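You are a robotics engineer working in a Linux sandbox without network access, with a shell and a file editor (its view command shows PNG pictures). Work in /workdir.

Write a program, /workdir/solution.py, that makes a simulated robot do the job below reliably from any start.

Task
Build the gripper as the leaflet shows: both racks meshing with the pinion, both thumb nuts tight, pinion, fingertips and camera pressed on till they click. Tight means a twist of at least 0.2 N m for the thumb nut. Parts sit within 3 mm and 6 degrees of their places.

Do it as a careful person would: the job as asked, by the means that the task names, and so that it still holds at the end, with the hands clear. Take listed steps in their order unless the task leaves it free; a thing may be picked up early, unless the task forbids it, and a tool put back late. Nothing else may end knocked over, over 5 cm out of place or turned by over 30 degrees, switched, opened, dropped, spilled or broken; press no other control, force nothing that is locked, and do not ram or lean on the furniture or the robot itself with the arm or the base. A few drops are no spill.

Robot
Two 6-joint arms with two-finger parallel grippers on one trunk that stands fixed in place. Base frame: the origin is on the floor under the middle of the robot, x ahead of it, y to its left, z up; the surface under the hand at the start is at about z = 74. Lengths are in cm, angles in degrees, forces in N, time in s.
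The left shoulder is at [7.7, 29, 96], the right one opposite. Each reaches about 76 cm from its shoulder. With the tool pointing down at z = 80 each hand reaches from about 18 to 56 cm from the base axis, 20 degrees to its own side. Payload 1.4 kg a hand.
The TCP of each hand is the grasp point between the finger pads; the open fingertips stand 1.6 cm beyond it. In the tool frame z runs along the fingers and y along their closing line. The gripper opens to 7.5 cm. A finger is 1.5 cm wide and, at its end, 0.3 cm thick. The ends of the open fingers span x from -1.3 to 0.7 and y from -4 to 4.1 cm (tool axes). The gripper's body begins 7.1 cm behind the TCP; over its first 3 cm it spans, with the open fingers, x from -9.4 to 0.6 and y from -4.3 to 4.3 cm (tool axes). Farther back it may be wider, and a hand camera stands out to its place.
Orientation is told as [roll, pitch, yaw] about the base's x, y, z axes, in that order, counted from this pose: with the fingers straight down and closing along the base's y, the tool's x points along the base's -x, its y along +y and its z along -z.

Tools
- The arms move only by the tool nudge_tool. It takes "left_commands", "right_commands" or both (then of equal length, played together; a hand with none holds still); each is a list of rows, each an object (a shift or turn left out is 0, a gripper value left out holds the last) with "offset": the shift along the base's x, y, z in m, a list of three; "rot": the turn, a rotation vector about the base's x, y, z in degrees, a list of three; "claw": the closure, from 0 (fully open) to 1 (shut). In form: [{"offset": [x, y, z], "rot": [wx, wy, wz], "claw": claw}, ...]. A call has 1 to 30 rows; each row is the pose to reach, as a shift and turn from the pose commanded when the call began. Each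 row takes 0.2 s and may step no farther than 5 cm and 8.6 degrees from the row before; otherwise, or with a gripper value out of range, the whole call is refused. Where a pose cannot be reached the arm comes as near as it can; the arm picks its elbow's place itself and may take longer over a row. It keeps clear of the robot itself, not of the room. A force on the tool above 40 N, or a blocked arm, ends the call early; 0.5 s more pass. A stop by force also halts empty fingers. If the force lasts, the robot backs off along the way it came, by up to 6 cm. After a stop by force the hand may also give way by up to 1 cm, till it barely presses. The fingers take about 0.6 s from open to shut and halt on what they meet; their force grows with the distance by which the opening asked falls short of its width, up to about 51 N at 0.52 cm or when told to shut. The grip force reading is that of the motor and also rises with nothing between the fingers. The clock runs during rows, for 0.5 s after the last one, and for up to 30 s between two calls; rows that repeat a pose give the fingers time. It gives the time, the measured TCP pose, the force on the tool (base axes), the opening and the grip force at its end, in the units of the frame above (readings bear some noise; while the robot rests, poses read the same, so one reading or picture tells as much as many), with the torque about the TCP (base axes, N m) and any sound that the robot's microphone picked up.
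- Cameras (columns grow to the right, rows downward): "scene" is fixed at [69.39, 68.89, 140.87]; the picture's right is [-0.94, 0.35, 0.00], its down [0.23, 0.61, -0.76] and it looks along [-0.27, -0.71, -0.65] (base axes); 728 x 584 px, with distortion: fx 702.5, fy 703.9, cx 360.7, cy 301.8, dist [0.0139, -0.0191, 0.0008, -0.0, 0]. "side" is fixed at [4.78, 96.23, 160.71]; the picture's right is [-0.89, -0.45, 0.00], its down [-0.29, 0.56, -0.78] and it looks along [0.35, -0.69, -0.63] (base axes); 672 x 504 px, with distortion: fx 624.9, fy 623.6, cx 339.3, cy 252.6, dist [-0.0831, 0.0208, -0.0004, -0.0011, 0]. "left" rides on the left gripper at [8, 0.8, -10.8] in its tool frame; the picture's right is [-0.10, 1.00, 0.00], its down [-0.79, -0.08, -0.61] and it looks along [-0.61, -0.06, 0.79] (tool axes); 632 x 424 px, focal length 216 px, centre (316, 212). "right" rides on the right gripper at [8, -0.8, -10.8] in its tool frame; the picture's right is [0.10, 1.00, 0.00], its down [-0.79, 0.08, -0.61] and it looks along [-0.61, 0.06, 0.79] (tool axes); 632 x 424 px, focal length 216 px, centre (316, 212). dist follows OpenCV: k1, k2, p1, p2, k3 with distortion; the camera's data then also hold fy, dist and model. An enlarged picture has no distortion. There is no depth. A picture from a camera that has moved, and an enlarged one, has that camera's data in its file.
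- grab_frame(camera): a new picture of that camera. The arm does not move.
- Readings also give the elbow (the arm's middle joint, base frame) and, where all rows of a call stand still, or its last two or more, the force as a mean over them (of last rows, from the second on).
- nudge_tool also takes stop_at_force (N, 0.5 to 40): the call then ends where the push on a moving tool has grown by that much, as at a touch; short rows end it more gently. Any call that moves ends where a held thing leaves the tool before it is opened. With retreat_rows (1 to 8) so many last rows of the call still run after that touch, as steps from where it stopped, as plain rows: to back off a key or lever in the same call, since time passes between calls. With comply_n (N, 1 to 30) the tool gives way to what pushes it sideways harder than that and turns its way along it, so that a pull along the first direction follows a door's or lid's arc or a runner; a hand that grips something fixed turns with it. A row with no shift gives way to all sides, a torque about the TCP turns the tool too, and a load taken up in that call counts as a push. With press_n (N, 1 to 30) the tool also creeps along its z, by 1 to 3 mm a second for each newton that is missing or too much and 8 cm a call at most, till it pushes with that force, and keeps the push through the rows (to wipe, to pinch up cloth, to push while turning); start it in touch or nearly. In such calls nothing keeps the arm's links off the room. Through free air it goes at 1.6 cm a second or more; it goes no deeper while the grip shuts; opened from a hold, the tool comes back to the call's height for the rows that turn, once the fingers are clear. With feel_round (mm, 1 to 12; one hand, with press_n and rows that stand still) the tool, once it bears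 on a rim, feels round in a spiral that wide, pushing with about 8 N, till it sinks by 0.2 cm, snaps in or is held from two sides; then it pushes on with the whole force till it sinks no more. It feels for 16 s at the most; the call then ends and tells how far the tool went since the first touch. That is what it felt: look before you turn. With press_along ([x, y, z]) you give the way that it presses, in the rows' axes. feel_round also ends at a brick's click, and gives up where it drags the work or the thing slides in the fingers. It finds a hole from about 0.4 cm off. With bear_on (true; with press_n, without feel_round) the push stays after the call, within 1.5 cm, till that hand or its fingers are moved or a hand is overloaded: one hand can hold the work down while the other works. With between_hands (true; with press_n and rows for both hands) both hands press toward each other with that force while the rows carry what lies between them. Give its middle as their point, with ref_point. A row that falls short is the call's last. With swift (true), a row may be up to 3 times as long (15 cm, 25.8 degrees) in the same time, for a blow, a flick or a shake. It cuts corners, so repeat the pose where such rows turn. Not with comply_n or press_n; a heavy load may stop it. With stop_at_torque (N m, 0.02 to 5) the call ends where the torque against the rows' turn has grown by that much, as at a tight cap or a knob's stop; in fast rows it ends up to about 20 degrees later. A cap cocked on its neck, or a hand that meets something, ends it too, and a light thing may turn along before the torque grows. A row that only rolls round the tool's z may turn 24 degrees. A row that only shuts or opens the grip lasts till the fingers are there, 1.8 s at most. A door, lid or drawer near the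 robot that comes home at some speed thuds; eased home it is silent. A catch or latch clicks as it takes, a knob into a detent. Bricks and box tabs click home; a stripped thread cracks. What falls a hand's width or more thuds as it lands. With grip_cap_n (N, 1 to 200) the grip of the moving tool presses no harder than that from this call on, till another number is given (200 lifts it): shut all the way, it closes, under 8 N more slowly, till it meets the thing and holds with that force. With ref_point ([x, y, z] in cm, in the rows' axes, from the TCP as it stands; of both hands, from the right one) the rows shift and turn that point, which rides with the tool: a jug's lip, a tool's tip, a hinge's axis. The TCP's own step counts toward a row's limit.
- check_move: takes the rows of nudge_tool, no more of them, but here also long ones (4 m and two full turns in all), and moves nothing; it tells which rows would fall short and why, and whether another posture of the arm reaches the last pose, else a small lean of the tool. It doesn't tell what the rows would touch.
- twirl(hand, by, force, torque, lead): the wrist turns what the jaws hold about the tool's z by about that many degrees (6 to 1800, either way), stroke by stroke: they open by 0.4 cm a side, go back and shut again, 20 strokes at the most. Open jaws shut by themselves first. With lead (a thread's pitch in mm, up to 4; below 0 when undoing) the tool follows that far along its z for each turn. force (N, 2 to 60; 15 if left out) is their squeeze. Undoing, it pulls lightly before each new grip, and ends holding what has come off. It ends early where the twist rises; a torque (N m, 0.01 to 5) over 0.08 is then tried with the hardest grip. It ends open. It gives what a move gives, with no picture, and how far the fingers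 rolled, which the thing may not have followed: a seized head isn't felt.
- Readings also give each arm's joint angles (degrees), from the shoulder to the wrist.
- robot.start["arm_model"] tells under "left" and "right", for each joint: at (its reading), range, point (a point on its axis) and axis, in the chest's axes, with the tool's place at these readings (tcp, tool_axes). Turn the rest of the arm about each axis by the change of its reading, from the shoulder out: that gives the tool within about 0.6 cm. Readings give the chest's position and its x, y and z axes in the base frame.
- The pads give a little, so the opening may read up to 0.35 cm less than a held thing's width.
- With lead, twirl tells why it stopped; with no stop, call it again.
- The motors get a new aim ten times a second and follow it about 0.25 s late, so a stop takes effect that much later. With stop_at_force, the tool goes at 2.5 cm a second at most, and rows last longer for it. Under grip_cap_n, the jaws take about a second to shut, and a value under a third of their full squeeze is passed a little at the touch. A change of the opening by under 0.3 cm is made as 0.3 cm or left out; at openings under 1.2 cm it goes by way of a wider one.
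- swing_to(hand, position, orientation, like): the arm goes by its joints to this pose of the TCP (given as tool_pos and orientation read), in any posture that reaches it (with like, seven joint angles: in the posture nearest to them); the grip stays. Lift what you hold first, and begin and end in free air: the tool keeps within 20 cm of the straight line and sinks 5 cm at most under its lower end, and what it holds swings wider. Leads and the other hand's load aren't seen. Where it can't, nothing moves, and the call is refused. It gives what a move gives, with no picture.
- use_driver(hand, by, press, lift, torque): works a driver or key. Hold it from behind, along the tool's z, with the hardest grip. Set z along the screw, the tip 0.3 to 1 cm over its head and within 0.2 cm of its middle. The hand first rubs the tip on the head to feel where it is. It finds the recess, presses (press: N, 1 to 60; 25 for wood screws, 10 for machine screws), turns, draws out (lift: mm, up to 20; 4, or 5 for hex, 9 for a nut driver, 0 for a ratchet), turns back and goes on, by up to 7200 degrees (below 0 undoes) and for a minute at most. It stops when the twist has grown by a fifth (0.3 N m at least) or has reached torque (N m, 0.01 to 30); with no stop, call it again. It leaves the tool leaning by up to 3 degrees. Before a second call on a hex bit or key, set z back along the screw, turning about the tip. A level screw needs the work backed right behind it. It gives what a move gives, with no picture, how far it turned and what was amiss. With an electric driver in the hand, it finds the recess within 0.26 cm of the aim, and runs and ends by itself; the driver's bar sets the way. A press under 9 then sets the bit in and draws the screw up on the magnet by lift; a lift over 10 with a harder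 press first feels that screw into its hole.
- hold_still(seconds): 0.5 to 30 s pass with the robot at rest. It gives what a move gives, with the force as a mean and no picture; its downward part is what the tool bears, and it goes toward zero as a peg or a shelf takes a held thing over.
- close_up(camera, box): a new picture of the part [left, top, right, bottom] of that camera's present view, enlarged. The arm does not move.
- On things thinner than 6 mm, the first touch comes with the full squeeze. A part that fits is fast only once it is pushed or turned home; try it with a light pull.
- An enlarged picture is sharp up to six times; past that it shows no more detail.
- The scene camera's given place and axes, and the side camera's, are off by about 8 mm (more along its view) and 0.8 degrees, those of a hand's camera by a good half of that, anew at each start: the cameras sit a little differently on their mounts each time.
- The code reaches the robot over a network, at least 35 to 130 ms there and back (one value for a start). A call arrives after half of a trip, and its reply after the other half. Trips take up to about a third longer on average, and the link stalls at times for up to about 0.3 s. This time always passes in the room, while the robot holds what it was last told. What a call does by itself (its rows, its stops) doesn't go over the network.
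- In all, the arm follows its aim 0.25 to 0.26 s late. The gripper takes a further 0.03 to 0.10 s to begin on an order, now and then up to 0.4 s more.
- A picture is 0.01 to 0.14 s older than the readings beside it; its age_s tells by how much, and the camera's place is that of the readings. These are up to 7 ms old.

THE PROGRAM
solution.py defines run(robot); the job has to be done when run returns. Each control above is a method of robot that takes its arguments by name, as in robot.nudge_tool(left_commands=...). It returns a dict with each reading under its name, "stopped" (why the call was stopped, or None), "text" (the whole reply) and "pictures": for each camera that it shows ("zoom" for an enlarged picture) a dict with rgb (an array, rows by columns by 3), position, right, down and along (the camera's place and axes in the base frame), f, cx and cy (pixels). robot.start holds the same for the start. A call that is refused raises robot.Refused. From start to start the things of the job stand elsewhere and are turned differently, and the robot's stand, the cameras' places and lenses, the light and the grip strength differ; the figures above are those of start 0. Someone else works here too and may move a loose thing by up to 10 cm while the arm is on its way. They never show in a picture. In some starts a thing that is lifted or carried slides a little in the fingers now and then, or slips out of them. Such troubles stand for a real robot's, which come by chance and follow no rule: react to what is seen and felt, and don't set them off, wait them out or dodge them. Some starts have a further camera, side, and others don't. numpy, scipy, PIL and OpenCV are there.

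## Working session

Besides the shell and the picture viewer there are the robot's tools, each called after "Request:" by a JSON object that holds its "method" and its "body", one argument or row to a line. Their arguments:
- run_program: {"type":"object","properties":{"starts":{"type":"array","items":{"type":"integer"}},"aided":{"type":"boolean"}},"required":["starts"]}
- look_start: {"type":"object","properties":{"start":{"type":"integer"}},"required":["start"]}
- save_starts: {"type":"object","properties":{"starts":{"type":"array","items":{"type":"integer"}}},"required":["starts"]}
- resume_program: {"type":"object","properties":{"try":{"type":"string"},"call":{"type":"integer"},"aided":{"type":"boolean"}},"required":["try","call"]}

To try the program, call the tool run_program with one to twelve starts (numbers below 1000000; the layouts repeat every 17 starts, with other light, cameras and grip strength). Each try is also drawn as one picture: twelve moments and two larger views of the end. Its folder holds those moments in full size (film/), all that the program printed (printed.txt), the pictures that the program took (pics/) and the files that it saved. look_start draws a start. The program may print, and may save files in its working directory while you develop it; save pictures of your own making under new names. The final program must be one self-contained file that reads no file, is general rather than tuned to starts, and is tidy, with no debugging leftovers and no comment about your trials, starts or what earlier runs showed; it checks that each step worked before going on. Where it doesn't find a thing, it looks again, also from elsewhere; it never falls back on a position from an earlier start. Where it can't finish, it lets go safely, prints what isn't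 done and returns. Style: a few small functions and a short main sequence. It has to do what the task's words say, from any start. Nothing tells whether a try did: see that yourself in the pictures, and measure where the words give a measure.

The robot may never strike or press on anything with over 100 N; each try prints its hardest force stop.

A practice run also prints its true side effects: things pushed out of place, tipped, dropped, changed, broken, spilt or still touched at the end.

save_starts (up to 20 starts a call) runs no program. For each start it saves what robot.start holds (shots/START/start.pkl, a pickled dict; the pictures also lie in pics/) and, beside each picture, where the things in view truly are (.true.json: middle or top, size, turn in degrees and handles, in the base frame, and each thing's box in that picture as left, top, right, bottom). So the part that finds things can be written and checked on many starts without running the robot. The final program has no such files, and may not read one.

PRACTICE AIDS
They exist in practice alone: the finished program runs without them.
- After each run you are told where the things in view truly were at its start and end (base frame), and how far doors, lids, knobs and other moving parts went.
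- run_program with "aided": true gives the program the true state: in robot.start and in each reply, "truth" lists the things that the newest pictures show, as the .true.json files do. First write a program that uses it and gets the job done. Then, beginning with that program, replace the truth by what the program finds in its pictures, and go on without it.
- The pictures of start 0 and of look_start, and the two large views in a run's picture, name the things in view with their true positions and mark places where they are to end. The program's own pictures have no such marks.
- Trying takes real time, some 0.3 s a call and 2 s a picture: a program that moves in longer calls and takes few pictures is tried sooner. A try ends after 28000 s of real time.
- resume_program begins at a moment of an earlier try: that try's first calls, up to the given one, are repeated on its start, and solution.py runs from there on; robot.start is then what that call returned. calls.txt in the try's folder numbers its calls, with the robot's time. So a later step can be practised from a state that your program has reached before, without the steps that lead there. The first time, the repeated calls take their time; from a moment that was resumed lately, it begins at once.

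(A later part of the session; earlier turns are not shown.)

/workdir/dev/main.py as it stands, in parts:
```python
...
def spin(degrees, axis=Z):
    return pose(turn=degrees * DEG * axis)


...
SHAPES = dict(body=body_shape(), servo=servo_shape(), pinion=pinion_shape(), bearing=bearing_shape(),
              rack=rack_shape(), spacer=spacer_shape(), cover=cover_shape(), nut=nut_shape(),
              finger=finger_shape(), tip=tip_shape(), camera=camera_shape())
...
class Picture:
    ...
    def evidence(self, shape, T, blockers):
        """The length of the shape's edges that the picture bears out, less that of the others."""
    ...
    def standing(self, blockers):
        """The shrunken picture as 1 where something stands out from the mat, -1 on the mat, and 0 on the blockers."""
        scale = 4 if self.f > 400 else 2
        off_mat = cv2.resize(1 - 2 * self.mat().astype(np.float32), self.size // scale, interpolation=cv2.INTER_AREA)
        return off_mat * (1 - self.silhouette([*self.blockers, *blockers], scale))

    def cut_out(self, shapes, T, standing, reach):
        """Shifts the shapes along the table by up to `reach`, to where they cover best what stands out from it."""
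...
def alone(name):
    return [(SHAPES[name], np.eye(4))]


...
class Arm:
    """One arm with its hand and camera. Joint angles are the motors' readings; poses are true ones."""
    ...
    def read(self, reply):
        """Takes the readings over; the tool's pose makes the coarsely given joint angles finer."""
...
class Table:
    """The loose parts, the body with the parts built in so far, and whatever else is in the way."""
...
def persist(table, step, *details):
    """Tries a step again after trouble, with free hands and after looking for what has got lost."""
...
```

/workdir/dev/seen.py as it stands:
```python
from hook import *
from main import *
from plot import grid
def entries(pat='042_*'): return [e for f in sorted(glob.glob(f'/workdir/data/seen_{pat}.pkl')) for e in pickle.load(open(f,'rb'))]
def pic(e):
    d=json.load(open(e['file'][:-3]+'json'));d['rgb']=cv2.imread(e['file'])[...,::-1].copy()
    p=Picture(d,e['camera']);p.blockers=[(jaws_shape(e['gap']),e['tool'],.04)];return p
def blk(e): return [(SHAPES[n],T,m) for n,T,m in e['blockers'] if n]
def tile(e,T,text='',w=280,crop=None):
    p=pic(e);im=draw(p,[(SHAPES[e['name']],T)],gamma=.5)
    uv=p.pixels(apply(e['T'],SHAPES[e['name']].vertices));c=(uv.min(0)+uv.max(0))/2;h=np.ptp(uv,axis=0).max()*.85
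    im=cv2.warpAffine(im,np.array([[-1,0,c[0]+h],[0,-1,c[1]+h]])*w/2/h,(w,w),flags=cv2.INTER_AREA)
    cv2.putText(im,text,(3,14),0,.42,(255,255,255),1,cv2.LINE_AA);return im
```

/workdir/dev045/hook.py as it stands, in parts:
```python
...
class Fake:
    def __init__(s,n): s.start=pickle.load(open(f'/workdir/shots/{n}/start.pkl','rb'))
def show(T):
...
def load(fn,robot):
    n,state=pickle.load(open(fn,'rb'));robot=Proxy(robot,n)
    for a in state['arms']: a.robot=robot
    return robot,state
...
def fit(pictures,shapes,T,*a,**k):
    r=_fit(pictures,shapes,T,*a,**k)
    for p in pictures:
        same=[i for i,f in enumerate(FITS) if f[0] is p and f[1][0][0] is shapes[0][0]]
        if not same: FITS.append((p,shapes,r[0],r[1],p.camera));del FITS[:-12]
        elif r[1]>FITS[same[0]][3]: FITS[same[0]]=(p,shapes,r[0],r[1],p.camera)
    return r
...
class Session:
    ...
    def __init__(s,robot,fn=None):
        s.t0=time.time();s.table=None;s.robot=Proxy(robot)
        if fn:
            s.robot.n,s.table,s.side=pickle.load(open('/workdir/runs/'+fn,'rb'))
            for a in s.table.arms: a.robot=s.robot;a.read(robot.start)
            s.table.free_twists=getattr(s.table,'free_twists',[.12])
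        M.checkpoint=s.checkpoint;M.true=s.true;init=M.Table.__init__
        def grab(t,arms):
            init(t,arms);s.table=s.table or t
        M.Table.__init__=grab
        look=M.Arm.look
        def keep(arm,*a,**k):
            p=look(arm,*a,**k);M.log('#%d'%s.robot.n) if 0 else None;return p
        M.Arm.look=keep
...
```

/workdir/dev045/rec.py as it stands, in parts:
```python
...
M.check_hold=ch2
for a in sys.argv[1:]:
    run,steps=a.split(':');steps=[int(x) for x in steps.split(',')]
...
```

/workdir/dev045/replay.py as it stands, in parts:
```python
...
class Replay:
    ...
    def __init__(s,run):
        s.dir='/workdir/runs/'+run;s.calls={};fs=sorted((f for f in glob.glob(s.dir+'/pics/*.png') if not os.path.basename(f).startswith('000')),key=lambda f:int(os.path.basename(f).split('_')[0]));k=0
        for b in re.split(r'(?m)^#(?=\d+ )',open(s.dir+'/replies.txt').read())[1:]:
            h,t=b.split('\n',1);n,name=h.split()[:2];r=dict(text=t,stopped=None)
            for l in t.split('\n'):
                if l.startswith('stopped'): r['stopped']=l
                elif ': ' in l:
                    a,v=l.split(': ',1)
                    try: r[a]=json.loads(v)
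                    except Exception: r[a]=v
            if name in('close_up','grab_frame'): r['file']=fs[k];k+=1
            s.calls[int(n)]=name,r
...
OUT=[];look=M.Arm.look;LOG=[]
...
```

```bash
cd /workdir && cat src/a_geo.py | sed -n 60,275p
```

```text
    D = inv(A) @ B
    return np.r_[D[:3, 3], rotvec(D)]


def error(A, B):
    """Shift and turn from pose A to pose B, in the base axes."""
    return np.r_[B[:3, 3] - A[:3, 3], rotvec(B[:3, :3] @ A[:3, :3].T)]


def raised(T, height):
    return pose(height * Z) @ T


def level(T):
    """The pose turned by the least angle that brings its steepest axis upright."""
    k = np.abs(T[2, :3]).argmax()
    axis = T[:3, k] * np.sign(T[2, k])
    return pose(T[:3, 3], spin(np.arccos(min(axis[2], 1)) / DEG, unit(np.cross(axis, Z)))[:3, :3] @ T[:3, :3])


def turned(axis, angle, v):
    """Vectors v turned about one axis, each by its own angle."""
    c, s = np.cos(angle)[..., None], np.sin(angle)[..., None]
    return v * c + np.cross(axis, v) * s + axis * (v @ axis)[..., None] * (1 - c)


def angle_about(axis, a, b):
    return np.arctan2(np.cross(a, b) @ axis, (a * b).sum(-1) - (a @ axis) * (b @ axis))


# ---------------------------------------------------------------- shapes of the parts

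def rect(x0, x1, y0, y1):
    return np.array([[x0, y0], [x1, y0], [x1, y1], [x0, y1]], float)


def ring(r, n, x=0, y=0):
    a = np.arange(n) * 2 * np.pi / n
    return np.c_[x + r * np.cos(a), y + r * np.sin(a)]


class Shape:
    """A thing as convex solids and as points along its edges.

    A row of `points` holds the centre of the edge's rounding, the edge's direction, the normals of
    its two faces, the rounding's radius, and whether the edge shows only as an outline.
    """

    def __init__(self, step=0.08):
        self.step, self.points, self.solids, self.planes = step, np.zeros((0, 14)), [], []

    def edge(self, a, b, n1, n2, round_=0, outline=False):
        a, b, n1, n2 = (np.array(v, float) for v in (a, b, n1, n2))
        length = np.linalg.norm(b - a)
        spare = 0 if outline else min(round_ + 0.03, length / 4)
        n = max(1, round((length - 2 * spare) / self.step))
        along = spare + (length - 2 * spare) * (np.arange(n)[:, None] + 0.5) / n
        centres = a + unit(b - a) * along - round_ * (n1 + n2) / (1 + n1 @ n2)
        rest = np.tile(np.r_[unit(b - a), n1, n2, round_, outline], (n, 1))
        self.points = np.vstack([self.points, np.c_[centres, rest]])
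        return self

    def rim(self, corners, z, up=1, side=1, round_=0, closed=True):
        """A level polygon of edges; `up` -1 on an underside, `side` -1 round a hole, 0 to count only with that face in view."""
        for a, b in zip(corners if closed else corners[:-1], np.roll(corners, -1, 0)):
            self.edge([*a, z], [*b, z], up * Z, side * unit(np.cross([*(b - a), 0], Z)), round_)
        return self

    def circle(self, r, z, x=0, y=0, up=1, side=1, round_=0):
        n = max(16, round(2 * np.pi * r / self.step))
        out, top = np.c_[ring(1, n), np.zeros(n)], np.tile(up * Z, (n, 1))
        centres = [x, y, z] + out * r - round_ * (top + side * out)
        rows = np.c_[centres, np.cross(Z, out), top, side * out, np.full(n, round_), np.zeros(n)]
        self.points = np.vstack([self.points, rows])
        return self

    def uprights(self, corners, z0, z1, round_=0, outline=False):
        normals = unit(np.cross(np.c_[np.roll(corners, -1, 0) - corners, np.zeros(len(corners))], Z))
        for p, n1, n2 in zip(corners, np.roll(normals, 1, 0), normals):
            self.edge([*p, z0], [*p, z1], n1, n2, round_, outline)
        return self

    def prism(self, corners, z0, z1):
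        return self.hull([[*p, z] for z in (z0, z1) for p in corners])

    def box(self, x0, x1, y0, y1, z0, z1, round_=0, foot=False):
        corners = rect(x0, x1, y0, y1)
        self.rim(corners, z1, round_=round_).uprights(corners, z0, z1, round_)
        cut = 0.6 * round_ * (round_ > 0.07)
        self.hull([[x - dx * np.sign(x - corners[:, 0].mean()), y - dy * np.sign(y - corners[:, 1].mean()), z]
                   for x, y in corners for dx, dy, z in ((0, cut, z0), (cut, 0, z0), (0, cut, z1 - cut), (cut, 0, z1 - cut), (cut, cut, z1))])
        return self.rim(corners, z0, -1, round_=round_) if foot else self

    def rod(self, r, z0, z1, x=0):
        return self.uprights(rect(x - r, x + r, -r, r), z0, z1, r, True).prism(ring(r, 12, x), z0, z1)

    def hull(self, vertices):
        self.solids.append(np.array(vertices, float))
        self.planes.append(np.unique(ConvexHull(vertices).equations.round(5), axis=0))
        self.vertices = np.vstack(self.solids)
        self.middle = (self.vertices.min(0) + self.vertices.max(0)) / 2
        self.radius = np.linalg.norm(self.vertices - self.middle, axis=1).max()
        return self

    def cloud(self):
        """Points about a centimetre apart that fill the boxes round the solids."""
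        return np.vstack([list(product(*(np.linspace(a, b, int(b - a) + 2) for a, b in zip(solid.min(0), solid.max(0)))))
                          for solid in self.solids])

    def distance(self, points):
        """Roughly how far outside the shape these points lie."""
        return np.min([(points @ planes[:, :3].T + planes[:, 3]).max(-1) for planes in self.planes], 0)


def body_shape():
    s = Shape(0.12).box(-6.6, 6.6, -2.9, 2.9, 0, 3.14)
    s.rim(rect(-1.06, 3.06, -1.05, 1.05), 3.14, side=-1).rim(rect(-3.65, 4.42, -2.41, -1.34), 3.14, side=-1)
    s.rim(np.array([[3.65, 2.41], [-4.42, 2.41], [-4.42, 1.34], [3.2, 1.34]]), 3.14, side=-1, closed=False)
    for x in (-5.2, 5.2):
        s.rod(0.295, 3.14, 7.4, x).circle(0.2, 7.5, x)
    return s.box(-1.39, 1.39, -4.8, -2.8, 0, 1.72).box(-0.59, 0.59, -4.2, -3.66, 1.72, 2.82, 0.03)


def servo_shape():
    s = Shape().box(-1, 3, -1, 1, 0, 3.75, 0.06, True).box(-1.7, 3.7, -0.9, 0.9, 2.8, 3.05, 0.03, True)
    for x, y in product((-1.4, 3.41), (-0.5, 0.5)):
        s.circle(0.205, 3.05, x, y)
    return s.rod(0.66, 3.75, 3.9).circle(0.66, 3.9).rod(0.29, 3.9, 4.33).circle(0.22, 4.4)


def pinion_shape():
    s = Shape(0.06)
    for k, side in product(range(16), (1, -1)):
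        flank = np.array([[1.02, -0.158 * side, 0], [1.35, -0.054 * side, 0]])[::side]
        flank = apply(spin(22.5 * k), flank)[:, :2]
        s.rim(flank, 1.0, closed=False).rim(flank, 0, -1, 0, closed=False)
    return s.prism(ring(1.35, 16), 0, 1.0).rod(0.38, 1.0, 1.7).circle(0.285, 1.79).circle(0.38, 0, up=-1, side=0)


def bearing_shape():
    s = Shape(0.06).rod(1.1, 0.04, 0.64).circle(1.1, 0.64).circle(1.1, 0.04, up=-1)
    return s.circle(0.922, 0.68).circle(0.568, 0.68)


def rack_shape():
    s = Shape().box(-3.2, 3.2, -0.486, 0.486, 0, 2.69, 0.04, True)
    s.box(1.22, 2.36, -0.405, 0.405, 2.6, 4.81, 0.06)
    for x, side in product(-3.007 + 0.4712 * np.arange(11), (1, -1)):
        s.rim(np.array([[x + 0.16 * side, 0.486], [x + 0.042 * side, 0.83]])[::side], 2.69, closed=False)
    return s.prism(rect(-3.15, 1.85, 0.4, 0.8), 1.83, 2.69)


def spacer_shape():
    s = Shape(0.05).rod(0.7, 0, 2.3).circle(0.7, 2.3, round_=0.03).circle(0.7, 0, up=-1, round_=0.03)
    return s.circle(0.33, 2.24, side=-1).circle(0.33, 0.06, up=-1, side=-1)


def cover_shape():
    s = Shape(0.12).box(-6.6, 6.6, -2.9, 2.9, 0, 0.65, foot=True)
    for z, up, side in ((0.65, 1, -1), (0, -1, 0)):
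        s.circle(1.18, z, up=up, side=side)
        for k in (1, -1):
            s.circle(0.36, z, k * 5.2, 0, up, side).rim(k * rect(-3.85, -0.55, 1.37, 2.35), z, up, side)
    return s


def nut_shape():
    s = Shape(0.06).rod(1.25, 0.5, 1.2).circle(1.25, 1.2).circle(1.25, 0.5, up=-1)
    s.circle(1.15, 1.3, side=0).circle(0.32, 1.3, side=-1).circle(1.15, 0.4, up=-1, side=0)
    s.circle(0.785, 0, up=-1).circle(0.415, 0, up=-1, side=0).circle(0.32, 0.1, up=-1, side=-1)
    return s.rod(0.785, 0, 0.4).prism(ring(0.8, 12), 0.4, 1.3)


def finger_shape():
    s = Shape().box(-0.95, 0.95, -0.75, 2.76, 0, 1.6, 0.02, True)
    s.rim(rect(-0.635, 0.635, -0.435, 0.435), 1.6, side=-1).rim(rect(-0.635, 0.635, -0.435, 0.435), 0, -1, 0)
    return s.box(-0.645, 0.645, 0.99, 2.76, 1.5, 3.97, 0.06).box(-0.4, 0.4, 1.085, 2.66, 3.9, 6.0, 0.06)


def tip_shape():
    sleeve = rect(-0.745, 0.745, -1.145, 1.145)
    s = Shape(0.05).rim(sleeve, 0, -1).uprights(sleeve, 0, 2.05).prism(sleeve, 0, 2.05)
    s.rim(sleeve[:2], 2.04, closed=False).rim(sleeve[2:], 2.04, closed=False).rim(rect(-0.43, 0.43, -0.83, 0.83), 0, -1, -1)
    return s.box(-0.745, 0.745, -1.145, 1.145, 2.11, 2.5, 0.17)


def camera_shape():
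    sleeve = rect(-1.105, 1.105, -0.8, 0.8)
    s = Shape(0.06).rim(sleeve, 0, -1).uprights(sleeve, 0, 1.15).prism(sleeve, 0, 1.15)
    s.rim(rect(-0.63, 0.63, -0.33, 0.33), 0, -1, -1).box(-1.1, 1.1, -0.795, 0.795, 1.15, 2.6, 0.08)
    return s.rod(0.585, 2.6, 3.17).circle(0.585, 3.21, round_=0.04)


def jaws_shape(gap):
    """The robot's two fingers in the tool frame."""
    s = Shape(0.1)
    for k in (1, -1):
        def line(xs, thickness=(0, 0, 0)):
            return [np.array([x, k * (gap / 2 + t), z]) for x, t, z in zip(xs, thickness, (1.53, -1.19, -4.3))]
        front, back = line((0.61, 0.66, 0.66)), line((-0.59, -2.57, -4.33))
        outer = line((0.66, 0.64, 0.64), (0.26, 0.76, 2.03))
        for i in (0, 1):
            s.edge(*back[i:i + 2], -k * Y, [-0.8, 0, 0.6]).edge(*front[i:i + 2], -k * Y, X, outline=True)
            s.edge(*outer[i:i + 2], X, unit(np.array([-0.1, k, 0.4])))
            s.hull(front[i:i + 2] + outer[i:i + 2] + back[i:i + 2] + [back[i] + k * 0.25 * Y, back[i + 1] + k * 0.5 * Y])
        s.edge(front[0], back[0], -k * Y, Z).edge(front[0], outer[0], X, Z)
        s.prism(rect(-9.4, 0.7, *sorted((k * gap / 2, k * (gap / 2 + 2.6)))), -7.1, -4.3)
    return s.prism(rect(-9.4, 1.0, -6, 6), -10, -6.4)


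SHAPES = dict(body=body_shape(), servo=servo_shape(), pinion=pinion_shape(), bearing=bearing_shape(),
              rack=rack_shape(), spacer=spacer_shape(), cover=cover_shape(), nut=nut_shape(),
              finger=finger_shape(), tip=tip_shape(), camera=camera_shape())
STANDS = dict(bearing=(1.2, Shape().rod(1.7, -1.2, -0.75).rod(0.6, -0.75, 0).rod(0.35, 0, 0.5)),
              cover=(1.4, Shape().box(-5.4, 5.4, -3.6, 3.6, -1.4, -0.9).box(-4, -2.8, -3.5, 3.5, -0.9, 0)
                     .box(2.8, 4, -3.5, 3.5, -0.9, 0)))
```

```bash
cd /workdir && cat > dev045/surv.py <<'E'
"replays the survey and place_body of recorded runs and dumps what recognise/locate saw"
import sys
exec(open('rec.py').read().split("for a in sys.argv")[0].replace('r[:4]','r[:12]'))
for run in sys.argv[1:]:
    R=Replay(run);R.n=0;R.start=pickle.load(open(R.dir+'/start.pkl','rb'));OUT.clear();LOG.clear()
    tb=M.Table([M.Arm(R,s) for s in('left','right')])
    try:
        M.persist(tb,M.survey);things=[(t.name,t.T.copy()) for t in tb.loose];M.persist(tb,M.place_body)
    except (End,M.Trouble) as e: print(run,repr(e))
    pickle.dump(OUT,open(f'/workdir/data/surv_{run}.pkl','wb'));pickle.dump(things,open(f'/workdir/data/things_{run}.pkl','wb'));print(run,len(OUT),flush=True)
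E
cd dev045 && cat hook.py | head -20; (OMP_NUM_THREADS=1 timeout 560 python3 surv.py 045_start68 045_start66 045_start67 045_start69 045_start70 045_start71 > /tmp/a.txt 2>&1 &  OMP_NUM_THREADS=1 timeout 560 python3 surv.py 045_start72 045_start73 045_start74 045_start75 045_start76 045_start77 > /tmp/b.txt 2>&1; wait); cat /tmp/a.txt /tmp/b.txt
```

```text
"""development wrapper: records pictures, prints, and draws overlays"""
import sys,pickle,time,cv2,numpy as np,os
import main as M
np.set_printoptions(precision=2,suppress=True,linewidth=200)
NAMES={'gripper body':'body','servo':'servo','ball bearing':'bearing','cover plate':'cover','gear rack':'rack','black spacer':'spacer','gripper finger':'finger','brass pinion':'pinion','thumb nut':'nut','rubber fingertip':'tip','wrist camera':'camera'}
def draw(pic,items,gamma=.7,k=1,crop=False,text=''):
    im=cv2.resize((255*(pic.rgb[...,::-1]/255.)**gamma).astype(np.uint8),None,fx=k,fy=k,interpolation=cv2.INTER_CUBIC);U=[np.zeros((0,2))]
    for i,(shape,T) in enumerate(items):
        P,uv,N=pic.edges(shape,T,[(s,t,.02) for j,(s,t) in enumerate(items) if j!=i]);U.append(uv)
        if not len(P): continue
        d,w=pic.steps(uv,N,2)
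        for p,ok in zip((uv+.5)*k-.5,(np.abs(d)<1.3)&(w>0)): cv2.circle(im,tuple(np.round(p*16).astype(int)),10,(0,255,255) if ok else (255,0,255),-1,cv2.LINE_AA,4)
    U=np.vstack(U)*k
    if crop and len(U): a=np.maximum(U.min(0)-25,0).astype(int);b=(U.max(0)+25).astype(int);im=im[a[1]:b[1],a[0]:b[0]].copy()
    cv2.putText(im,text,(3,14),0,.45,(255,255,255),1,cv2.LINE_AA);return im
def pack(pic): return dict(rgb=pic.rgb,f=pic.f,cx=pic.centre[0]+.5,cy=pic.centre[1]+.5,right=pic.camera[:3,0],down=pic.camera[:3,1],along=pic.camera[:3,2],position=pic.camera[:3,3])
import json,glob
def true_pose(t):
    n=NAMES[t['name']];yaw=t['yaw']+dict(rack=180,finger=180,tip=255).get(n,0)
    R=M.spin(yaw)
045_start68 39
045_start66 33
045_start67 25
045_start69 26
045_start70 26
045_start71 41
045_start72 22
045_start73 End((108, 'nudge_tool', 'close_up'))
045_start73 30
045_start74 30
045_start75 36
045_start76 31
045_start77 34
```

```bash
cd /workdir/dev && sed -n 18,60p hook.py; cat > t_flip.py <<'E'
from seen import *
for f in sorted(glob.glob('/workdir/data/surv_045*.pkl')):
    for e in pickle.load(open(f,'rb')):
        if e['kind']=='rec' and e['out'] and e['out'][0][1]=='body' and e['out'][0][0]>8:
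            p=pic(e);T=e['out'][0][2];b=blk(e)
            F=T@spin(180);F,s=fit([p],alone('body'),F,[.5,.5,.4,.02,.02,.2],12,b,axes=np.eye(4))
            st=p.standing(b)
            ev=lambda T:(round(p.evidence(SHAPES['body'],T,b),1),round(p.cut_out([SHAPES['body']],T,st,0)[1],2))
            print(e['run'],e['call'],[(round(x,1),n,round(np.degrees(np.arctan2(t[1,0],t[0,0])))) for x,n,t in e['out'][:6]],ev(T),ev(F))
        if e['kind'] in('pick',) and e['name']=='body':
            p=pic(e);T=e['out'][0];b=blk(e)
            F=T@spin(180);F,s=fit([p],alone('body'),F,[.4,.4,.15,.006,.006,.1],12,b,axes=np.eye(4))
            print('    pick',round(e['out'][1],2),round(p.evidence(SHAPES['body'],T,b),1),'flip',round(s,2),round(p.evidence(SHAPES['body'],F,b),1))
E
python3 t_flip.py
```

```text
def true_pose(t):
    n=NAMES[t['name']];yaw=t['yaw']+dict(rack=180,finger=180,tip=255).get(n,0)
    R=M.spin(yaw)
    if t['tilt']>45 or (n in('tip','camera') and t['foot_top_z'][1]-t['foot_top_z'][0]<2): R=R@(M.spin(90,M.Y) if n=='tip' else M.spin(90,M.X))
    return n,M.raised(M.laid(n,R,np.array(t['centre'][:2])),t['foot_top_z'][0]-74)
def true_things(s):
    th={}
    for f in glob.glob(f'/workdir/shots/{s%17}/pics/*.true.json'):
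        for t in json.load(open(f))['things']: th[(t['name'],tuple(t['centre']))]=t
    return list(th.values())
def true_table(things,arms=None):
    tb=M.Table(arms)
    for t in things:
        n,T=true_pose(t)
        if n=='body': tb.body=T;continue
        tb.loose.append(M.Thing(n,T))
        if n in M.STANDS: tb.stands.append(M.Thing('stand',T,M.STANDS[n][1]))
    return tb
class Fake:
    def __init__(s,n): s.start=pickle.load(open(f'/workdir/shots/{n}/start.pkl','rb'))
def show(T):
    l=np.degrees(np.arccos(np.clip(abs(T[2,2]),0,1)));return '(%.2f %.2f %.2f y%.1f t%.1f)'%(*T[:3,3],np.degrees(np.arctan2(T[1,0],T[0,0])),l)
def err(e): return '[%.1f %.1f %.1f mm|%.1f %.1f %.1f]'%(*(e[:3]*10),*np.degrees(e[3:]))
import copy
class Proxy:
    "counts calls, keeps the last truth"
    def __init__(s,robot,n=0): s._r=robot;s.start=robot.start;s.n=n;s.truth=robot.start.get('truth',[]);s.last=robot.start;s.pics=0;s.limit=3300
    def __getattr__(s,k):
        if k.startswith('_'): raise AttributeError(k)
        f=getattr(s._r,k)
        if isinstance(f,type): return f
        def g(**a):
            s.n+=1
            if s.n>s.limit: raise RuntimeError('dev abort')
            r=f(**a);s.last=r if 't' in r else s.last;s.pics+=k in('close_up','grab_frame')
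            if r.get('truth'): s.truth=r['truth']
            with open('replies.txt','a') as o: o.write(f"#{s.n} {k} {({x:y for x,y in a.items() if 'commands' not in x})} rows={len(a.get('left_commands',a.get('right_commands',[])))}\n{r['text']}\n")
            if r.get('stopped') or r.get('heard'): M.log('#%d'%s.n,'stopped:',r.get('stopped'),'heard:',r.get('heard'))
            return r
        return g
def save(fn,robot,state):
    for a in state['arms']: a.robot=None
    pickle.dump((robot.n,state),open(fn,'wb'))
045_start66 80 [(22.5, 'body', -1), (0.6, 'tip', -1), (0.3, 'tip', -10), (0.3, 'tip', -1), (0.2, 'camera', 180), (0.2, 'camera', -90)] (26.1, 0.86) (20.7, 0.72)
    pick 0.82 55.2 flip 0.7 43.7
    pick 0.82 53.2 flip 0.69 41.5
045_start67 66 [(33.6, 'body', 7), (33.6, 'body', 7), (22.0, 'body', -173), (22.0, 'body', -173), (11.0, 'cover', 7), (9.2, 'cover', 6)] (46.5, 0.72) (34.1, 0.65)
    pick 0.74 49.3 flip 0.64 38.8
    pick 0.72 46.2 flip 0.61 34.7
045_start68 87 [(22.7, 'body', 171), (22.7, 'body', 171), (11.7, 'cover', -8), (8.1, 'body', -10), (6.0, 'body', -10), (5.8, 'cover', 172)] (44.0, 0.52) (55.5, 0.56)
    pick 0.66 41.6 flip 0.79 54.2
    pick 0.67 41.6 flip 0.79 53.8
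    pick 0.41 18.0 flip 0.47 22.9
    pick 0.4 15.4 flip 0.44 19.3
045_start69 75 [(37.1, 'body', -22), (37.1, 'body', -22), (24.7, 'body', 158), (24.7, 'body', 158), (14.1, 'cover', 158), (13.9, 'cover', 157)] (49.2, 0.75) (37.6, 0.66)
045_start70 82 [(33.5, 'body', 95), (21.5, 'body', -85), (11.5, 'body', 97), (9.4, 'cover', 94), (8.8, 'body', -83), (6.6, 'cover', 96)] (50.1, 0.67) (38.2, 0.56)
    pick 0.82 57.2 flip 0.69 43.4
    pick 0.82 54.9 flip 0.7 43.2
045_start71 83 [(29.2, 'body', -95), (29.1, 'body', -95), (18.9, 'body', 85), (13.0, 'cover', 85), (7.0, 'cover', 84), (1.7, 'tip', 46)] (40.8, 0.72) (29.2, 0.65)
    pick 0.78 55.0 flip 0.63 39.7
    pick 0.77 53.6 flip 0.63 39.1
    pick 0.81 55.5 flip 0.67 41.4
    pick 0.81 55.6 flip 0.68 41.7
045_start72 80 [(32.1, 'body', 5), (32.0, 'body', 5), (21.2, 'body', -175), (21.2, 'body', -175), (10.0, 'cover', 4), (6.2, 'cover', 5)] (44.6, 0.72) (32.4, 0.66)
045_start73 85 [(36.5, 'body', -87), (15.1, 'body', 93), (9.7, 'cover', 93), (9.1, 'body', -84), (7.1, 'body', 94), (0.7, 'servo', -177)] (55.8, 0.65) (42.4, 0.55)
    pick 0.84 59.7 flip 0.69 44.7
    pick 0.82 56.7 flip 0.66 41.5
045_start74 84 [(34.2, 'body', -84), (34.2, 'body', -84), (22.7, 'body', 96), (22.6, 'body', 96), (13.1, 'cover', 96), (12.1, 'cover', 95)] (43.2, 0.79) (31.8, 0.71)
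    pick 0.78 54.2 flip 0.63 39.3
    pick 0.78 53.6 flip 0.63 38.6
045_start75 93 [(31.1, 'body', 119), (21.4, 'body', -60), (6.5, 'cover', 119), (4.3, 'body', 114), (1.0, 'rack', 119), (0.7, 'rack', -61)] (44.8, 0.7) (34.8, 0.62)
    pick 0.78 53.7 flip 0.63 39.1
    pick 0.79 54.2 flip 0.66 40.9
045_start76 75 [(38.1, 'body', 2), (25.9, 'body', -178), (11.7, 'cover', 2), (6.2, 'body', 6), (1.0, 'tip', 119), (0.9, 'tip', -29)] (49.0, 0.78) (37.6, 0.69)
045_start77 76 [(36.6, 'body', -66), (23.8, 'body', -66), (18.6, 'body', 114), (14.4, 'body', 113), (10.3, 'cover', 114), (2.0, 'tip', 114)] (51.2, 0.71) (39.0, 0.65)
    pick 0.72 48.0 flip 0.59 35.3
    pick 0.73 48.0 flip 0.61 35.8
    pick 0.73 47.7 flip 0.59 32.8
    pick 0.73 47.6 flip 0.59 33.5
```

```bash
cd /workdir && for s in 66 67 69 70 71 72 73 74 75 76 77; do echo "--- $s  drops $(grep -c DROP runs/045_start$s/log.txt)"; grep -E "TROUBLE|stopped: [^N]" runs/045_start$s/log.txt | grep -v "on purpose" | cut -c1-130 | uniq -w 40 -c; done
```

```text
--- 66  drops 10
      1 TROUBLE the pinion is not where it was call 222 t 430.2
      1 TROUBLE the pinion does not go home call 731 t 928.8
      1 TROUBLE the pinion is not where it was call 781 t 1047.0
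      1 #1690 stopped: stopped in row 6 (right hand): the held thing left the tool; the commanded pose is now the measured one heard: None
      1 TROUBLE the right arm was stopped: stopped in row 6 (right hand): the held thing left the tool; the commanded pose is now the meas
      1 TROUBLE the right arm cannot reach call 2107 t 3022.2
--- 67  drops 3
      1 #142 stopped: stopped in row 6 (right hand): the held thing left the tool; the commanded pose is now the measured one heard: None
      1 TROUBLE the right arm was stopped: stopped in row 6 (right hand): the held thing left the tool; the commanded pose is now the meas
      1 #214 stopped: stopped in row 6 (right hand): the held thing left the tool; the commanded pose is now the measured one heard: None
      1 TROUBLE the right arm was stopped: stopped in row 6 (right hand): the held thing left the tool; the commanded pose is now the meas
      1 TROUBLE the pinion is not where it was call 380 t 712.3
      6 TROUBLE there is no way to bring the spacer to its seat call 897 t 1492.8
--- 69  drops 2
      7 TROUBLE the rack is not to be found call 448 t 779.2
--- 70  drops 1
      6 TROUBLE there is no way to bring the servo to its seat call 156 t 408.9
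--- 71  drops 5
      7 TROUBLE the nut is not to be found call 1165 t 1939.1
--- 72  drops 5
      2 TROUBLE the bearing is not where it was call 252 t 452.0
      1 TROUBLE the bearing is not in the hand call 301 t 555.9
      1 #817 stopped: stopped in row 6 (left hand): the held thing left the tool; the commanded pose is now the measured one heard: None
      1 TROUBLE the left arm was stopped: stopped in row 6 (left hand): the held thing left the tool; the commanded pose is now the measur
--- 73  drops 4
      1 #169 stopped: stopped in row 6 (left hand): the held thing left the tool; the commanded pose is now the measured one heard: None
      1 TROUBLE the left arm was stopped: stopped in row 6 (left hand): the held thing left the tool; the commanded pose is now the measur
      1 TROUBLE the spacer does not go home call 689 t 976.9
      1 #1105 stopped: stopped in row 6 (right hand): the held thing left the tool; the commanded pose is now the measured one heard: None
      1 TROUBLE the right arm was stopped: stopped in row 6 (right hand): the held thing left the tool; the commanded pose is now the meas
      1 TROUBLE the nut is not in the hand call 1127 t 1606.4
      7 TROUBLE the tip is not to be found call 1670 t 2463.9
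--- 74  drops 8
      1 TROUBLE the pinion is not where it was call 288 t 499.0
--- 75  drops 3
      6 TROUBLE there is no way to bring the cover to its seat call 683 t 1046.2
--- 76  drops 5
      1 TROUBLE the nut does not go home call 1072 t 1439.0
      1 TROUBLE the camera is not where it was call 2133 t 2937.5
--- 77  drops 9
      1 TROUBLE the pinion is not where it was call 244 t 519.2
```

```bash
cd /workdir && for s in 66 67 72 73 74 76 77; do echo "--- $s"; grep -n -E "TROUBLE|DROP|FOUND|^==|^pick|^STEP" runs/045_start$s/log.txt | cut -c1-170 | grep -B5 -A3 -E "TROUBLE the (pinion|bearing|nut|camera|spacer|right|left)" | grep -v "let go on" | cut -d: -f2- | sed -e 's/stopped in row 6.*/slip/' | head -48; done
```

```text
--- 66
DROP (2, 'pinion') from [33.9 -0.4 84. ] call 194 t 347.9
FOUND ('pinion', [40.9, 1.1, 74.7], [-0.31, 0.53, -0.79]) TRUTH [('pinion', [40.9, 2.3, 75.5], 40, [73.6, 77.3])] call 217 t 410.8
== pinion right 2 w 2.67 at [41.  1. 75.] lean 22 -30
pick 0.31 0.3 [-1.2 4.8 -4.4 -0.2 -0.1 1.3]
TROUBLE the pinion is not where it was call 222 t 430.2
FOUND ('pinion', [40.9, 1.1, 74.7], [-0.35, 0.54, -0.76]) TRUTH [('pinion', [40.9, 2.3, 75.5], 40, [73.6, 77.3])] call 242 t 488.1
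== pinion left 2 w 2.67 at [41.  1. 75.] lean 0 50
pick 0.75 7.57 [-1.0 -0.5 -1.6 0.1 -0.1 0.4]
pick 0.75 7.64 [0.4 -1.0 -0.9 0.1 -0.1 0.0]
== pinion right 1 w 2.67 at [50. 14. 75.] lean 50 -40
pick 0.56 5.52 [4.7 7.4 -1.3 0.0 -0.0 1.2]
pick 0.58 5.78 [-0.7 0.6 0.2 -0.0 0.1 -0.1]
TROUBLE the pinion does not go home call 731 t 928.8
FOUND ('pinion', [42.1, -20.0, 74.6], [-0.29, 0.56, -0.77]) TRUTH [('pinion', [42.5, -19.4, 74.9], 141, [73.0, 76.7])] call 765 t 1011.5
== pinion right 2 w 2.67 at [ 42. -20.  75.] lean 21 -30
pick 0.57 3.78 [-1.6 -0.5 -1.7 -0.0 -0.3 -0.3]
pick 0.7 3.33 [-0.6 0.2 0.3 0.4 0.1 0.1]
== pinion right 1 w 2.67 at [ 38. -29.  75.] lean 50 -40
pick 0.24 -0.19 [2.3 -0.4 0.1 0.0 0.0 5.1]
TROUBLE the pinion is not where it was call 781 t 1047.0
FOUND ('pinion', [38.2, -29.2, 75.1], [0.05, 1.0, 0.01]) TRUTH [('pinion', [38.9, -28.1, 75.3], 90, [73.6, 77.1])] call 810 t 1114.0
== pinion right 2 w 2.7 at [ 38. -29.  75.] lean -40 50
pick 0.52 1.64 [-2.6 4.6 -7.2 0.1 0.0 -0.6]
--
pick 0.53 4.79 [-0.5 -0.2 -0.5 -0.0 0.1 -0.0]
STEP 10 call 1677 t 2369.8 cpu 158
== nut right 1 w 2.5 at [38. 13. 75.] lean -10 -10
pick 0.56 5.35 [-1.1 3.2 0.2 0.1 -0.1 0.0]
pick 0.55 5.27 [-0.8 0.3 -0.8 0.2 -0.2 0.0]
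TROUBLE the right arm was stopped: slip
FOUND ('nut', [37.9, 11.6, 74.8], [-0.01, -0.01, 1.0]) TRUTH [('nut', [37.6, 12.4, 74.6], 0, [74.0, 75.3])] call 1707 t 2434.7
== nut right 1 w 2.5 at [38. 12. 75.] lean -10 -10
pick 0.66 7.18 [-1.7 3.4 -0.7 0.1 -0.2 -0.0]
--
pick 0.69 10.02 [-0.2 -0.6 0.6 -0.2 0.0 -0.4]
STEP 12 call 2092 t 2988.8 cpu 189
== finger right 3 w 1.77 at [ 63. -11.  75.] lean 33 33
pick 0.63 10.61 [0.6 3.3 -1.1 0.2 0.2 -0.4]
pick 0.59 8.68 [-0.2 0.0 -0.3 0.0 -0.1 0.1]
TROUBLE the right arm cannot reach call 2107 t 3022.2
DROP (12, 'finger') from [ 59.7 -10.9  79.9] call 2113 t 3035.9
FOUND ('finger', [68.1, -11.8, 74.8], [-0.99, -0.01, -0.12]) TRUTH [('finger', [68.3, -10.5, 74.8], 97, [73.5, 76.1])] call 2128 t 3073.2
--- 67
pick 0.59 11.14 [-4.4 2.1 -4.4 -0.4 0.2 0.9]
pick 0.63 11.36 [0.3 -1.7 -0.2 -0.7 0.2 -0.1]
== servo right 1 w 2.0 at [36.  5. 76.] lean 0 0
pick 0.66 11.5 [1.7 1.0 -0.2 0.8 0.1 0.3]
pick 0.59 10.1 [0.5 -0.0 -0.1 -0.1 0.1 -0.1]
TROUBLE the right arm was stopped: slip
FOUND ('servo', [36.1, 6.7, 74.8], [-0.02, -1.0, 0.01]) TRUTH [('servo', [35.7, 6.2, 75.0], 90, [74.0, 76.0])] call 166 t 389.3
== servo left 3 w 5.4 at [36.  7. 75.] lean 49 -40
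pick 0.68 15.93 [-0.6 -2.8 -3.5 0.2 -0.9 -2.3]
--
pick 0.64 11.9 [1.2 2.1 -4.4 -0.0 0.3 -0.4]
pick 0.66 12.21 [0.2 0.5 -0.0 0.2 0.1 0.2]
== servo right 1 w 2.0 at [30.  6. 76.] lean 0 0
pick 0.59 9.88 [1.9 2.7 0.8 0.1 0.3 0.5]
pick 0.6 9.88 [0.4 0.4 0.2 0.4 -0.1 0.0]
TROUBLE the right arm was stopped: slip
FOUND ('servo', [24.4, 5.8, 74.9], [0.04, -1.0, -0.0]) TRUTH [('servo', [23.9, 5.1, 75.0], 90, [74.0, 76.0])] call 231 t 538.7
== servo right 3 w 5.4 at [24.  6. 75.] lean 2 0
pick 0.49 7.38 [0.9 -2.3 0.8 0.1 -0.2 -0.8]
--
pick 0.69 12.61 [-1.8 0.0 -3.7 -0.3 -0.4 -1.2]
pick 0.65 11.34 [0.7 -0.2 -0.3 0.0 0.0 -0.0]
STEP 2 call 377 t 699.8 cpu 61
== pinion left 2 w 2.7 at [54.  7. 75.] lean -10 -10
pick 0.01 -2.45 [-2.8 -19.0 6.0 0.0 -0.0 -1.1]
TROUBLE the pinion is not where it was call 380 t 712.3
FOUND ('pinion', [46.2, 10.1, 74.4], [-0.0, 0.01, 1.0]) TRUTH [('pinion', [45.8, 9.5, 74.9], 0, [74.0, 75.8])] call 402 t 771.5
== pinion right 1 w 2.7 at [46. 10. 75.] lean -20 -20
pick 0.76 7.27 [5.5 -2.2 -0.5 0.1 0.0 -0.1]
--- 72
DROP (3, 'bearing') from [35.8 25.7 82.8] call 233 t 400.3
FOUND ('bearing', [34.5, 25.9, 74.9], [0.96, 0.26, -0.14]) TRUTH [('bearing', [34.1, 25.2, 74.3], 0, [74.0, 74.7])] call 248 t 435.3
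== bearing left 2 w 2.2 at [35. 26. 75.] lean 8 0
pick 0.22 -0.38 [-0.4 -4.1 -5.3 -0.0 -0.0 -2.1]
TROUBLE the bearing is not where it was call 252 t 452.0
FOUND ('bearing', [34.5, 25.6, 74.4], [0.97, 0.25, 0.07]) TRUTH [('bearing', [34.1, 25.2, 74.3], 0, [74.0, 74.7])] call 262 t 474.1
== bearing left 2 w 2.2 at [34. 26. 75.] lean 4 0
pick 0.21 -0.38 [-2.7 1.5 -0.7 -0.1 0.0 1.8]
TROUBLE the bearing is not where it was call 265 t 482.9
FOUND ('bearing', [34.2, 25.7, 74.0], [-0.01, 0.0, 1.0]) TRUTH [('bearing', [34.1, 25.2, 74.3], 0, [74.0, 74.7])] call 290 t 539.6
== bearing left 1 w 2.2 at [34. 26. 74.] lean 9 10
pick 0.63 7.5 [1.3 -1.7 -1.7 0.1 0.1 0.0]
pick 0.58 6.29 [-0.1 -0.7 -0.3 0.0 -0.1 0.0]
TROUBLE the bearing is not in the hand call 301 t 555.9
FOUND ('bearing', [36.1, 24.0, 74.0], [-0.01, 0.0, 1.0]) TRUTH [('bearing', [35.9, 23.5, 74.3], 0, [74.0, 74.7])] call 327 t 613.9
== bearing left 1 w 2.2 at [36. 24. 74.] lean 0 0
pick 0.59 6.6 [-0.9 -1.9 -1.4 0.0 0.0 0.0]
--
pick 0.84 34.24 [0.5 0.5 -0.5 -0.0 0.0 0.0]
STEP 9 call 808 t 1334.1 cpu 101
== nut left 1 w 2.5 at [38.  9. 75.] lean 0 0
pick 0.58 5.62 [-0.7 -0.4 -1.6 0.2 0.1 0.0]
pick 0.5 4.23 [-0.3 -0.2 -0.5 0.3 0.1 0.0]
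TROUBLE the left arm was stopped: slip
FOUND ('nut', [38.5, 8.1, 74.8], [-0.01, -0.01, 1.0]) TRUTH [('nut', [37.9, 8.2, 74.6], 0, [74.0, 75.3])] call 834 t 1396.9
== nut left 1 w 2.5 at [38.  8. 75.] lean 1 0
pick 0.67 7.5 [0.4 3.1 -1.8 0.3 -0.1 0.0]
--- 73
FOUND ('servo', [39.1, 34.2, 74.5], [-0.03, -1.0, 0.04]) TRUTH [('servo', [39.2, 34.5, 75.0], 90, [74.0, 76.0])] call 161 t 353.5
== servo left 3 w 5.4 at [39. 34. 75.] lean 3 0
pick 0.56 8.72 [1.1 -0.7 -4.7 -0.0 -0.1 0.5]
pick 0.5 6.69 [0.1 -0.0 -0.5 0.2 0.0 0.0]
TROUBLE the left arm was stopped: slip
FOUND ('servo', [38.9, 34.0, 74.5], [-0.03, -1.0, 0.04]) TRUTH [('servo', [39.0, 34.4, 75.0], 90, [74.0, 76.0])] call 185 t 399.7
== servo left 3 w 5.4 at [39. 34. 75.] lean 32 30
pick 0.51 7.23 [1.4 -0.8 -2.1 -0.6 -0.0 0.9]
--
FOUND ('spacer', [47.3, 21.1, 75.0], [0.0, 0.02, 1.0]) TRUTH [('spacer', [47.4, 21.6, 75.1], 180, [74.0, 76.3])] call 554 t 866.7
== spacer left 1 w 1.4 at [47. 21. 75.] lean -1 0
pick 0.75 4.09 [1.0 0.4 -1.2 -0.5 0.1 -0.0]
pick 0.74 4.1 [-0.4 -0.3 0.1 -0.3 0.2 -0.0]
TROUBLE the spacer does not go home call 689 t 976.9
FOUND ('spacer', [39.1, 18.2, 75.4], [-0.01, 0.04, 1.0]) TRUTH [('spacer', [39.7, 18.4, 75.1], 180, [74.0, 76.3])] call 708 t 1029.6
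== spacer left 1 w 1.4 at [39. 18. 75.] lean 2 0
pick 0.76 4.45 [3.6 -4.5 -3.3 -0.7 -0.4 -0.0]
--
pick 0.66 7.05 [-0.3 -0.3 -0.5 0.2 -0.0 0.0]
STEP 10 call 1089 t 1514.0 cpu 125
== nut right 1 w 2.5 at [ 46. -23.  75.] lean -1 0
pick 0.66 7.36 [-0.0 -0.7 -0.1 -0.1 0.1 0.0]
pick 0.64 6.85 [-0.3 1.1 -0.3 0.0 -0.0 0.0]
TROUBLE the right arm was stopped: slip
FOUND ('nut', [46.6, -34.3, 74.8], [0.01, -0.02, -1.0]) TRUTH [('nut', [48.0, -33.1, 74.6], 180, [74.0, 75.3])] call 1121 t 1590.7
== nut right 3 w 2.5 at [ 47. -34.  75.] lean 49 -40
pick 0.61 6.78 [-0.6 -2.6 -2.1 0.1 -0.0 -0.2]
pick 0.65 6.1 [0.2 -0.1 -0.3 0.2 -0.0 2.9]
TROUBLE the nut is not in the hand call 1127 t 1606.4
FOUND ('nut', [47.3, -33.1, 74.6], [0.01, -0.02, -1.0]) TRUTH [('nut', [48.5, -32.0, 74.6], 180, [74.0, 75.3])] call 1138 t 1628.2
== nut right 3 w 2.5 at [ 47. -33.  75.] lean -39 50
pick 0.58 7.3 [-1.4 -2.4 0.8 -0.1 0.2 -3.5]
--- 74
pick 0.68 12.27 [1.5 -0.8 -3.3 0.4 -0.2 0.5]
pick 0.52 8.57 [0.7 0.1 -0.7 0.0 -0.0 0.2]
STEP 2 call 284 t 484.5 cpu 58
== pinion left 1 w 2.7 at [60. 19. 75.] lean 20 19
pick 0.34 1.37 [2.6 -4.4 -5.6 0.0 -0.0 2.1]
TROUBLE the pinion is not where it was call 288 t 499.0
FOUND ('pinion', [59.9, 18.2, 74.4], [0.0, 0.01, 1.0]) TRUTH [('pinion', [60.3, 17.6, 74.9], 0, [74.0, 75.8])] call 302 t 527.2
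== pinion left 1 w 2.7 at [60. 18. 75.] lean -10 -10
pick 0.77 7.64 [0.5 0.4 -3.0 0.1 -0.1 0.0]
--- 76
pick 0.86 39.6 [-0.2 0.2 -0.2 0.1 0.0 -0.0]
STEP 9 call 841 t 1268.9 cpu 113
== nut right 1 w 2.5 at [53. -9. 75.] lean -19 -20
pick 0.57 5.18 [1.9 -2.6 -0.1 -0.0 0.1 -0.0]
pick 0.54 4.66 [-0.0 0.1 0.5 0.0 0.0 -0.0]
TROUBLE the nut does not go home call 1072 t 1439.0
FOUND ('nut', [25.8, -0.3, 75.0], [-0.0, 0.01, 1.0]) TRUTH [('nut', [25.9, 0.3, 74.6], 0, [74.0, 75.3])] call 1094 t 1505.3
== nut left 1 w 2.5 at [26. -0. 75.] lean 0 1
pick 0.62 6.56 [-1.7 -0.5 -2.2 0.2 0.1 0.0]
--
pick 0.65 4.73 [1.7 2.6 -1.9 0.3 0.1 -0.3]
pick 0.7 5.08 [0.0 -0.1 -0.3 -0.2 0.2 0.2]
STEP 15 call 2130 t 2925.0 cpu 233
== camera left 3 w 2.2 at [39. 17. 75.] lean -1 0
pick 0.03 -3.45 [3.7 -7.8 9.8 -0.0 0.0 -1.9]
TROUBLE the camera is not where it was call 2133 t 2937.5
FOUND ('camera', [35.1, 13.2, 74.5], [-0.0, 1.0, -0.0]) TRUTH [('camera', [34.8, 14.0, 74.8], 90, [74.0, 75.6])] call 2148 t 2987.0
== camera left 2 w 2.2 at [35. 13. 75.] lean 50 -40
pick 0.56 4.37 [1.2 0.4 -2.5 0.4 0.2 0.6]
--- 77
DROP (2, 'pinion') from [36.5 24.7 86.7] call 224 t 463.3
FOUND ('pinion', [34.2, 21.9, 75.2], [-0.49, 0.4, -0.78]) TRUTH [('pinion', [34.4, 20.8, 75.5], 40, [73.6, 77.3])] call 240 t 502.2
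== pinion left 2 w 2.67 at [34. 22. 75.] lean -21 30
pick 0.11 -1.45 [7.9 6.9 -4.3 0.0 0.0 1.7]
TROUBLE the pinion is not where it was call 244 t 519.2
FOUND ('pinion', [27.7, 18.9, 74.7], [-0.01, 0.01, 1.0]) TRUTH [('pinion', [28.2, 18.4, 74.9], 0, [74.0, 75.8])] call 262 t 571.1
== pinion left 1 w 2.7 at [28. 19. 75.] lean -1 0
pick 0.75 7.55 [1.0 -2.4 -1.4 0.1 0.0 -0.1]
```

```bash
cd /workdir && cat > dev/pics.py <<'E'
"python3 dev/pics.py RUN cols call call ... : the pictures taken at (or next after) these calls"
import cv2,glob,numpy as np,re,sys,os
run,cols=sys.argv[1],int(sys.argv[2]);d='/workdir/runs/'+run
fs=sorted((f for f in glob.glob(d+'/pics/*.png') if not os.path.basename(f).startswith('000')),key=lambda f:int(os.path.basename(f).split('_')[0]))
calls=[int(m.group(1)) for m in re.finditer(r'(?m)^#(\d+) (close_up|grab_frame)',open(d+'/replies.txt').read())]
sel=[]
for a in sys.argv[3:]:
    if '-' in a: lo,hi=map(int,a.split('-'));sel+=[k for k,c in enumerate(calls) if lo<=c<=hi]
    else: sel.append(max(k for k,c in enumerate(calls) if c<=int(a)))
w=min(1500//cols,560);h=w*2//3;tiles=[]
for k in sel:
    im=cv2.imread(fs[k]);im=(255*(im/255)**.6).astype(np.uint8)[::-1,::-1]
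    t=cv2.resize(im,(w,h),interpolation=cv2.INTER_AREA);cv2.putText(t,str(calls[k]),(3,15),0,.5,(0,255,255),1);tiles.append(t)
while len(tiles)%cols: tiles.append(tiles[0]*0)
cv2.imwrite('/workdir/dev/m.png',np.vstack([np.hstack(tiles[k:k+cols]) for k in range(0,len(tiles),cols)]))
E
python3 dev/pics.py 045_start66 5 205-290; sed -n '/DROP (2/,/STEP 3/p' runs/045_start66/log.txt | head -40 | cut -c1-150
```

```text
DROP (2, 'pinion') from [33.9 -0.4 84. ] call 194 t 347.9
#195 stopped: None heard: thud
TROUBLE let go on purpose call 196 t 349.9
identify [40.4  1.7 74.8] 2.84 [('pinion', 1.8), ('pinion', 0.5)]
identify [40.4  1.7 74.8] 2.84 [('pinion', 4.3), ('pinion', 0.5)]
FOUND ('pinion', [40.9, 1.1, 74.7], [-0.31, 0.53, -0.79]) TRUTH [('pinion', [40.9, 2.3, 75.5], 40, [73.6, 77.3])] call 217 t 410.8
== pinion right 2 w 2.67 at [41.  1. 75.] lean 22 -30
pick 0.31 0.3 [-1.2 4.8 -4.4 -0.2 -0.1 1.3]
TROUBLE the pinion is not where it was call 222 t 430.2
identify [40.5  1.6 74.8] 2.96 [('pinion', 1.1), ('pinion', 0.4)]
identify [40.5  1.6 74.8] 2.96 [('pinion', 4.3), ('pinion', 0.3)]
FOUND ('pinion', [40.9, 1.1, 74.7], [-0.35, 0.54, -0.76]) TRUTH [('pinion', [40.9, 2.3, 75.5], 40, [73.6, 77.3])] call 242 t 488.1
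== pinion left 2 w 2.67 at [41.  1. 75.] lean 0 50
pick 0.75 7.57 [-1.0 -0.5 -1.6 0.1 -0.1 0.4]
pick 0.75 7.64 [0.4 -1.0 -0.9 0.1 -0.1 0.0]
settled [-0.1 -1.2 -1.8 -0.0 -0.0 -0.4]
held 0 0.74 0.74 [0.1 -0.4 -0.0 -0.8 0.1 -0.5] gap -0.14
held 0 0.76 0.76 [-0.2 -0.0 0.3 -0.2 0.3 -0.2] gap -0.14
put [1.0 1.3 -0.9 0.2 -0.3 0.2]
== pinion right 1 w 2.67 at [50. 14. 75.] lean 50 -40
pick 0.56 5.52 [4.7 7.4 -1.3 0.0 -0.0 1.2]
pick 0.58 5.78 [-0.7 0.6 0.2 -0.0 0.1 -0.1]
settled [-1.2 -1.9 -5.5 -0.2 0.5 0.0]
held 0 0.6 0.6 [-1.1 0.1 0.3 -0.2 0.0 -0.5] gap -0.18
held 0 0.6 0.6 [0.3 0.0 -0.5 -0.3 -0.1 -0.2] gap -0.18
body 0.77 [-0.7 1.8 -1.8 0.5 -0.1 -0.3]
helper 285 70 15 -4.74 -4.74
body 0.77 [0.1 0.1 -0.0 -0.0 -0.0 0.0]
side 0.65 [1.2 -1.7 0.1 -0.2 0.3 0.2]
held 1 0.43 0.43 [0.1 -0.1 -0.2 0.2 -0.1 0.1] gap -0.18
refit servo 2 0.66 [0.1 0.4 -0.3 -0.1 0.1 -0.3]
line_up 0 beside 1.68 tilt 6.05 gap 2.34
body 0.75 [-0.7 0.3 -0.2 0.0 -0.1 0.1]
side 0.72 [1.8 -2.1 0.2 -0.2 0.3 0.1]
held 1 0.49 0.49 [1.4 -0.2 -2.3 0.1 -0.2 0.0] gap -0.18
refit servo 2 0.67 [0.1 -0.1 -0.2 -0.0 -0.1 0.2]
line_up 1 beside 0.42 tilt 3.01 gap 0.95
body 0.78 [-0.1 0.3 -0.3 -0.0 0.0 0.0]
side 0.71 [1.7 -2.4 0.4 -0.2 0.3 0.1]
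held 1 0.46 0.46 [-0.6 0.1 0.7 -0.5 -1.0 -0.3] gap -0.18
```

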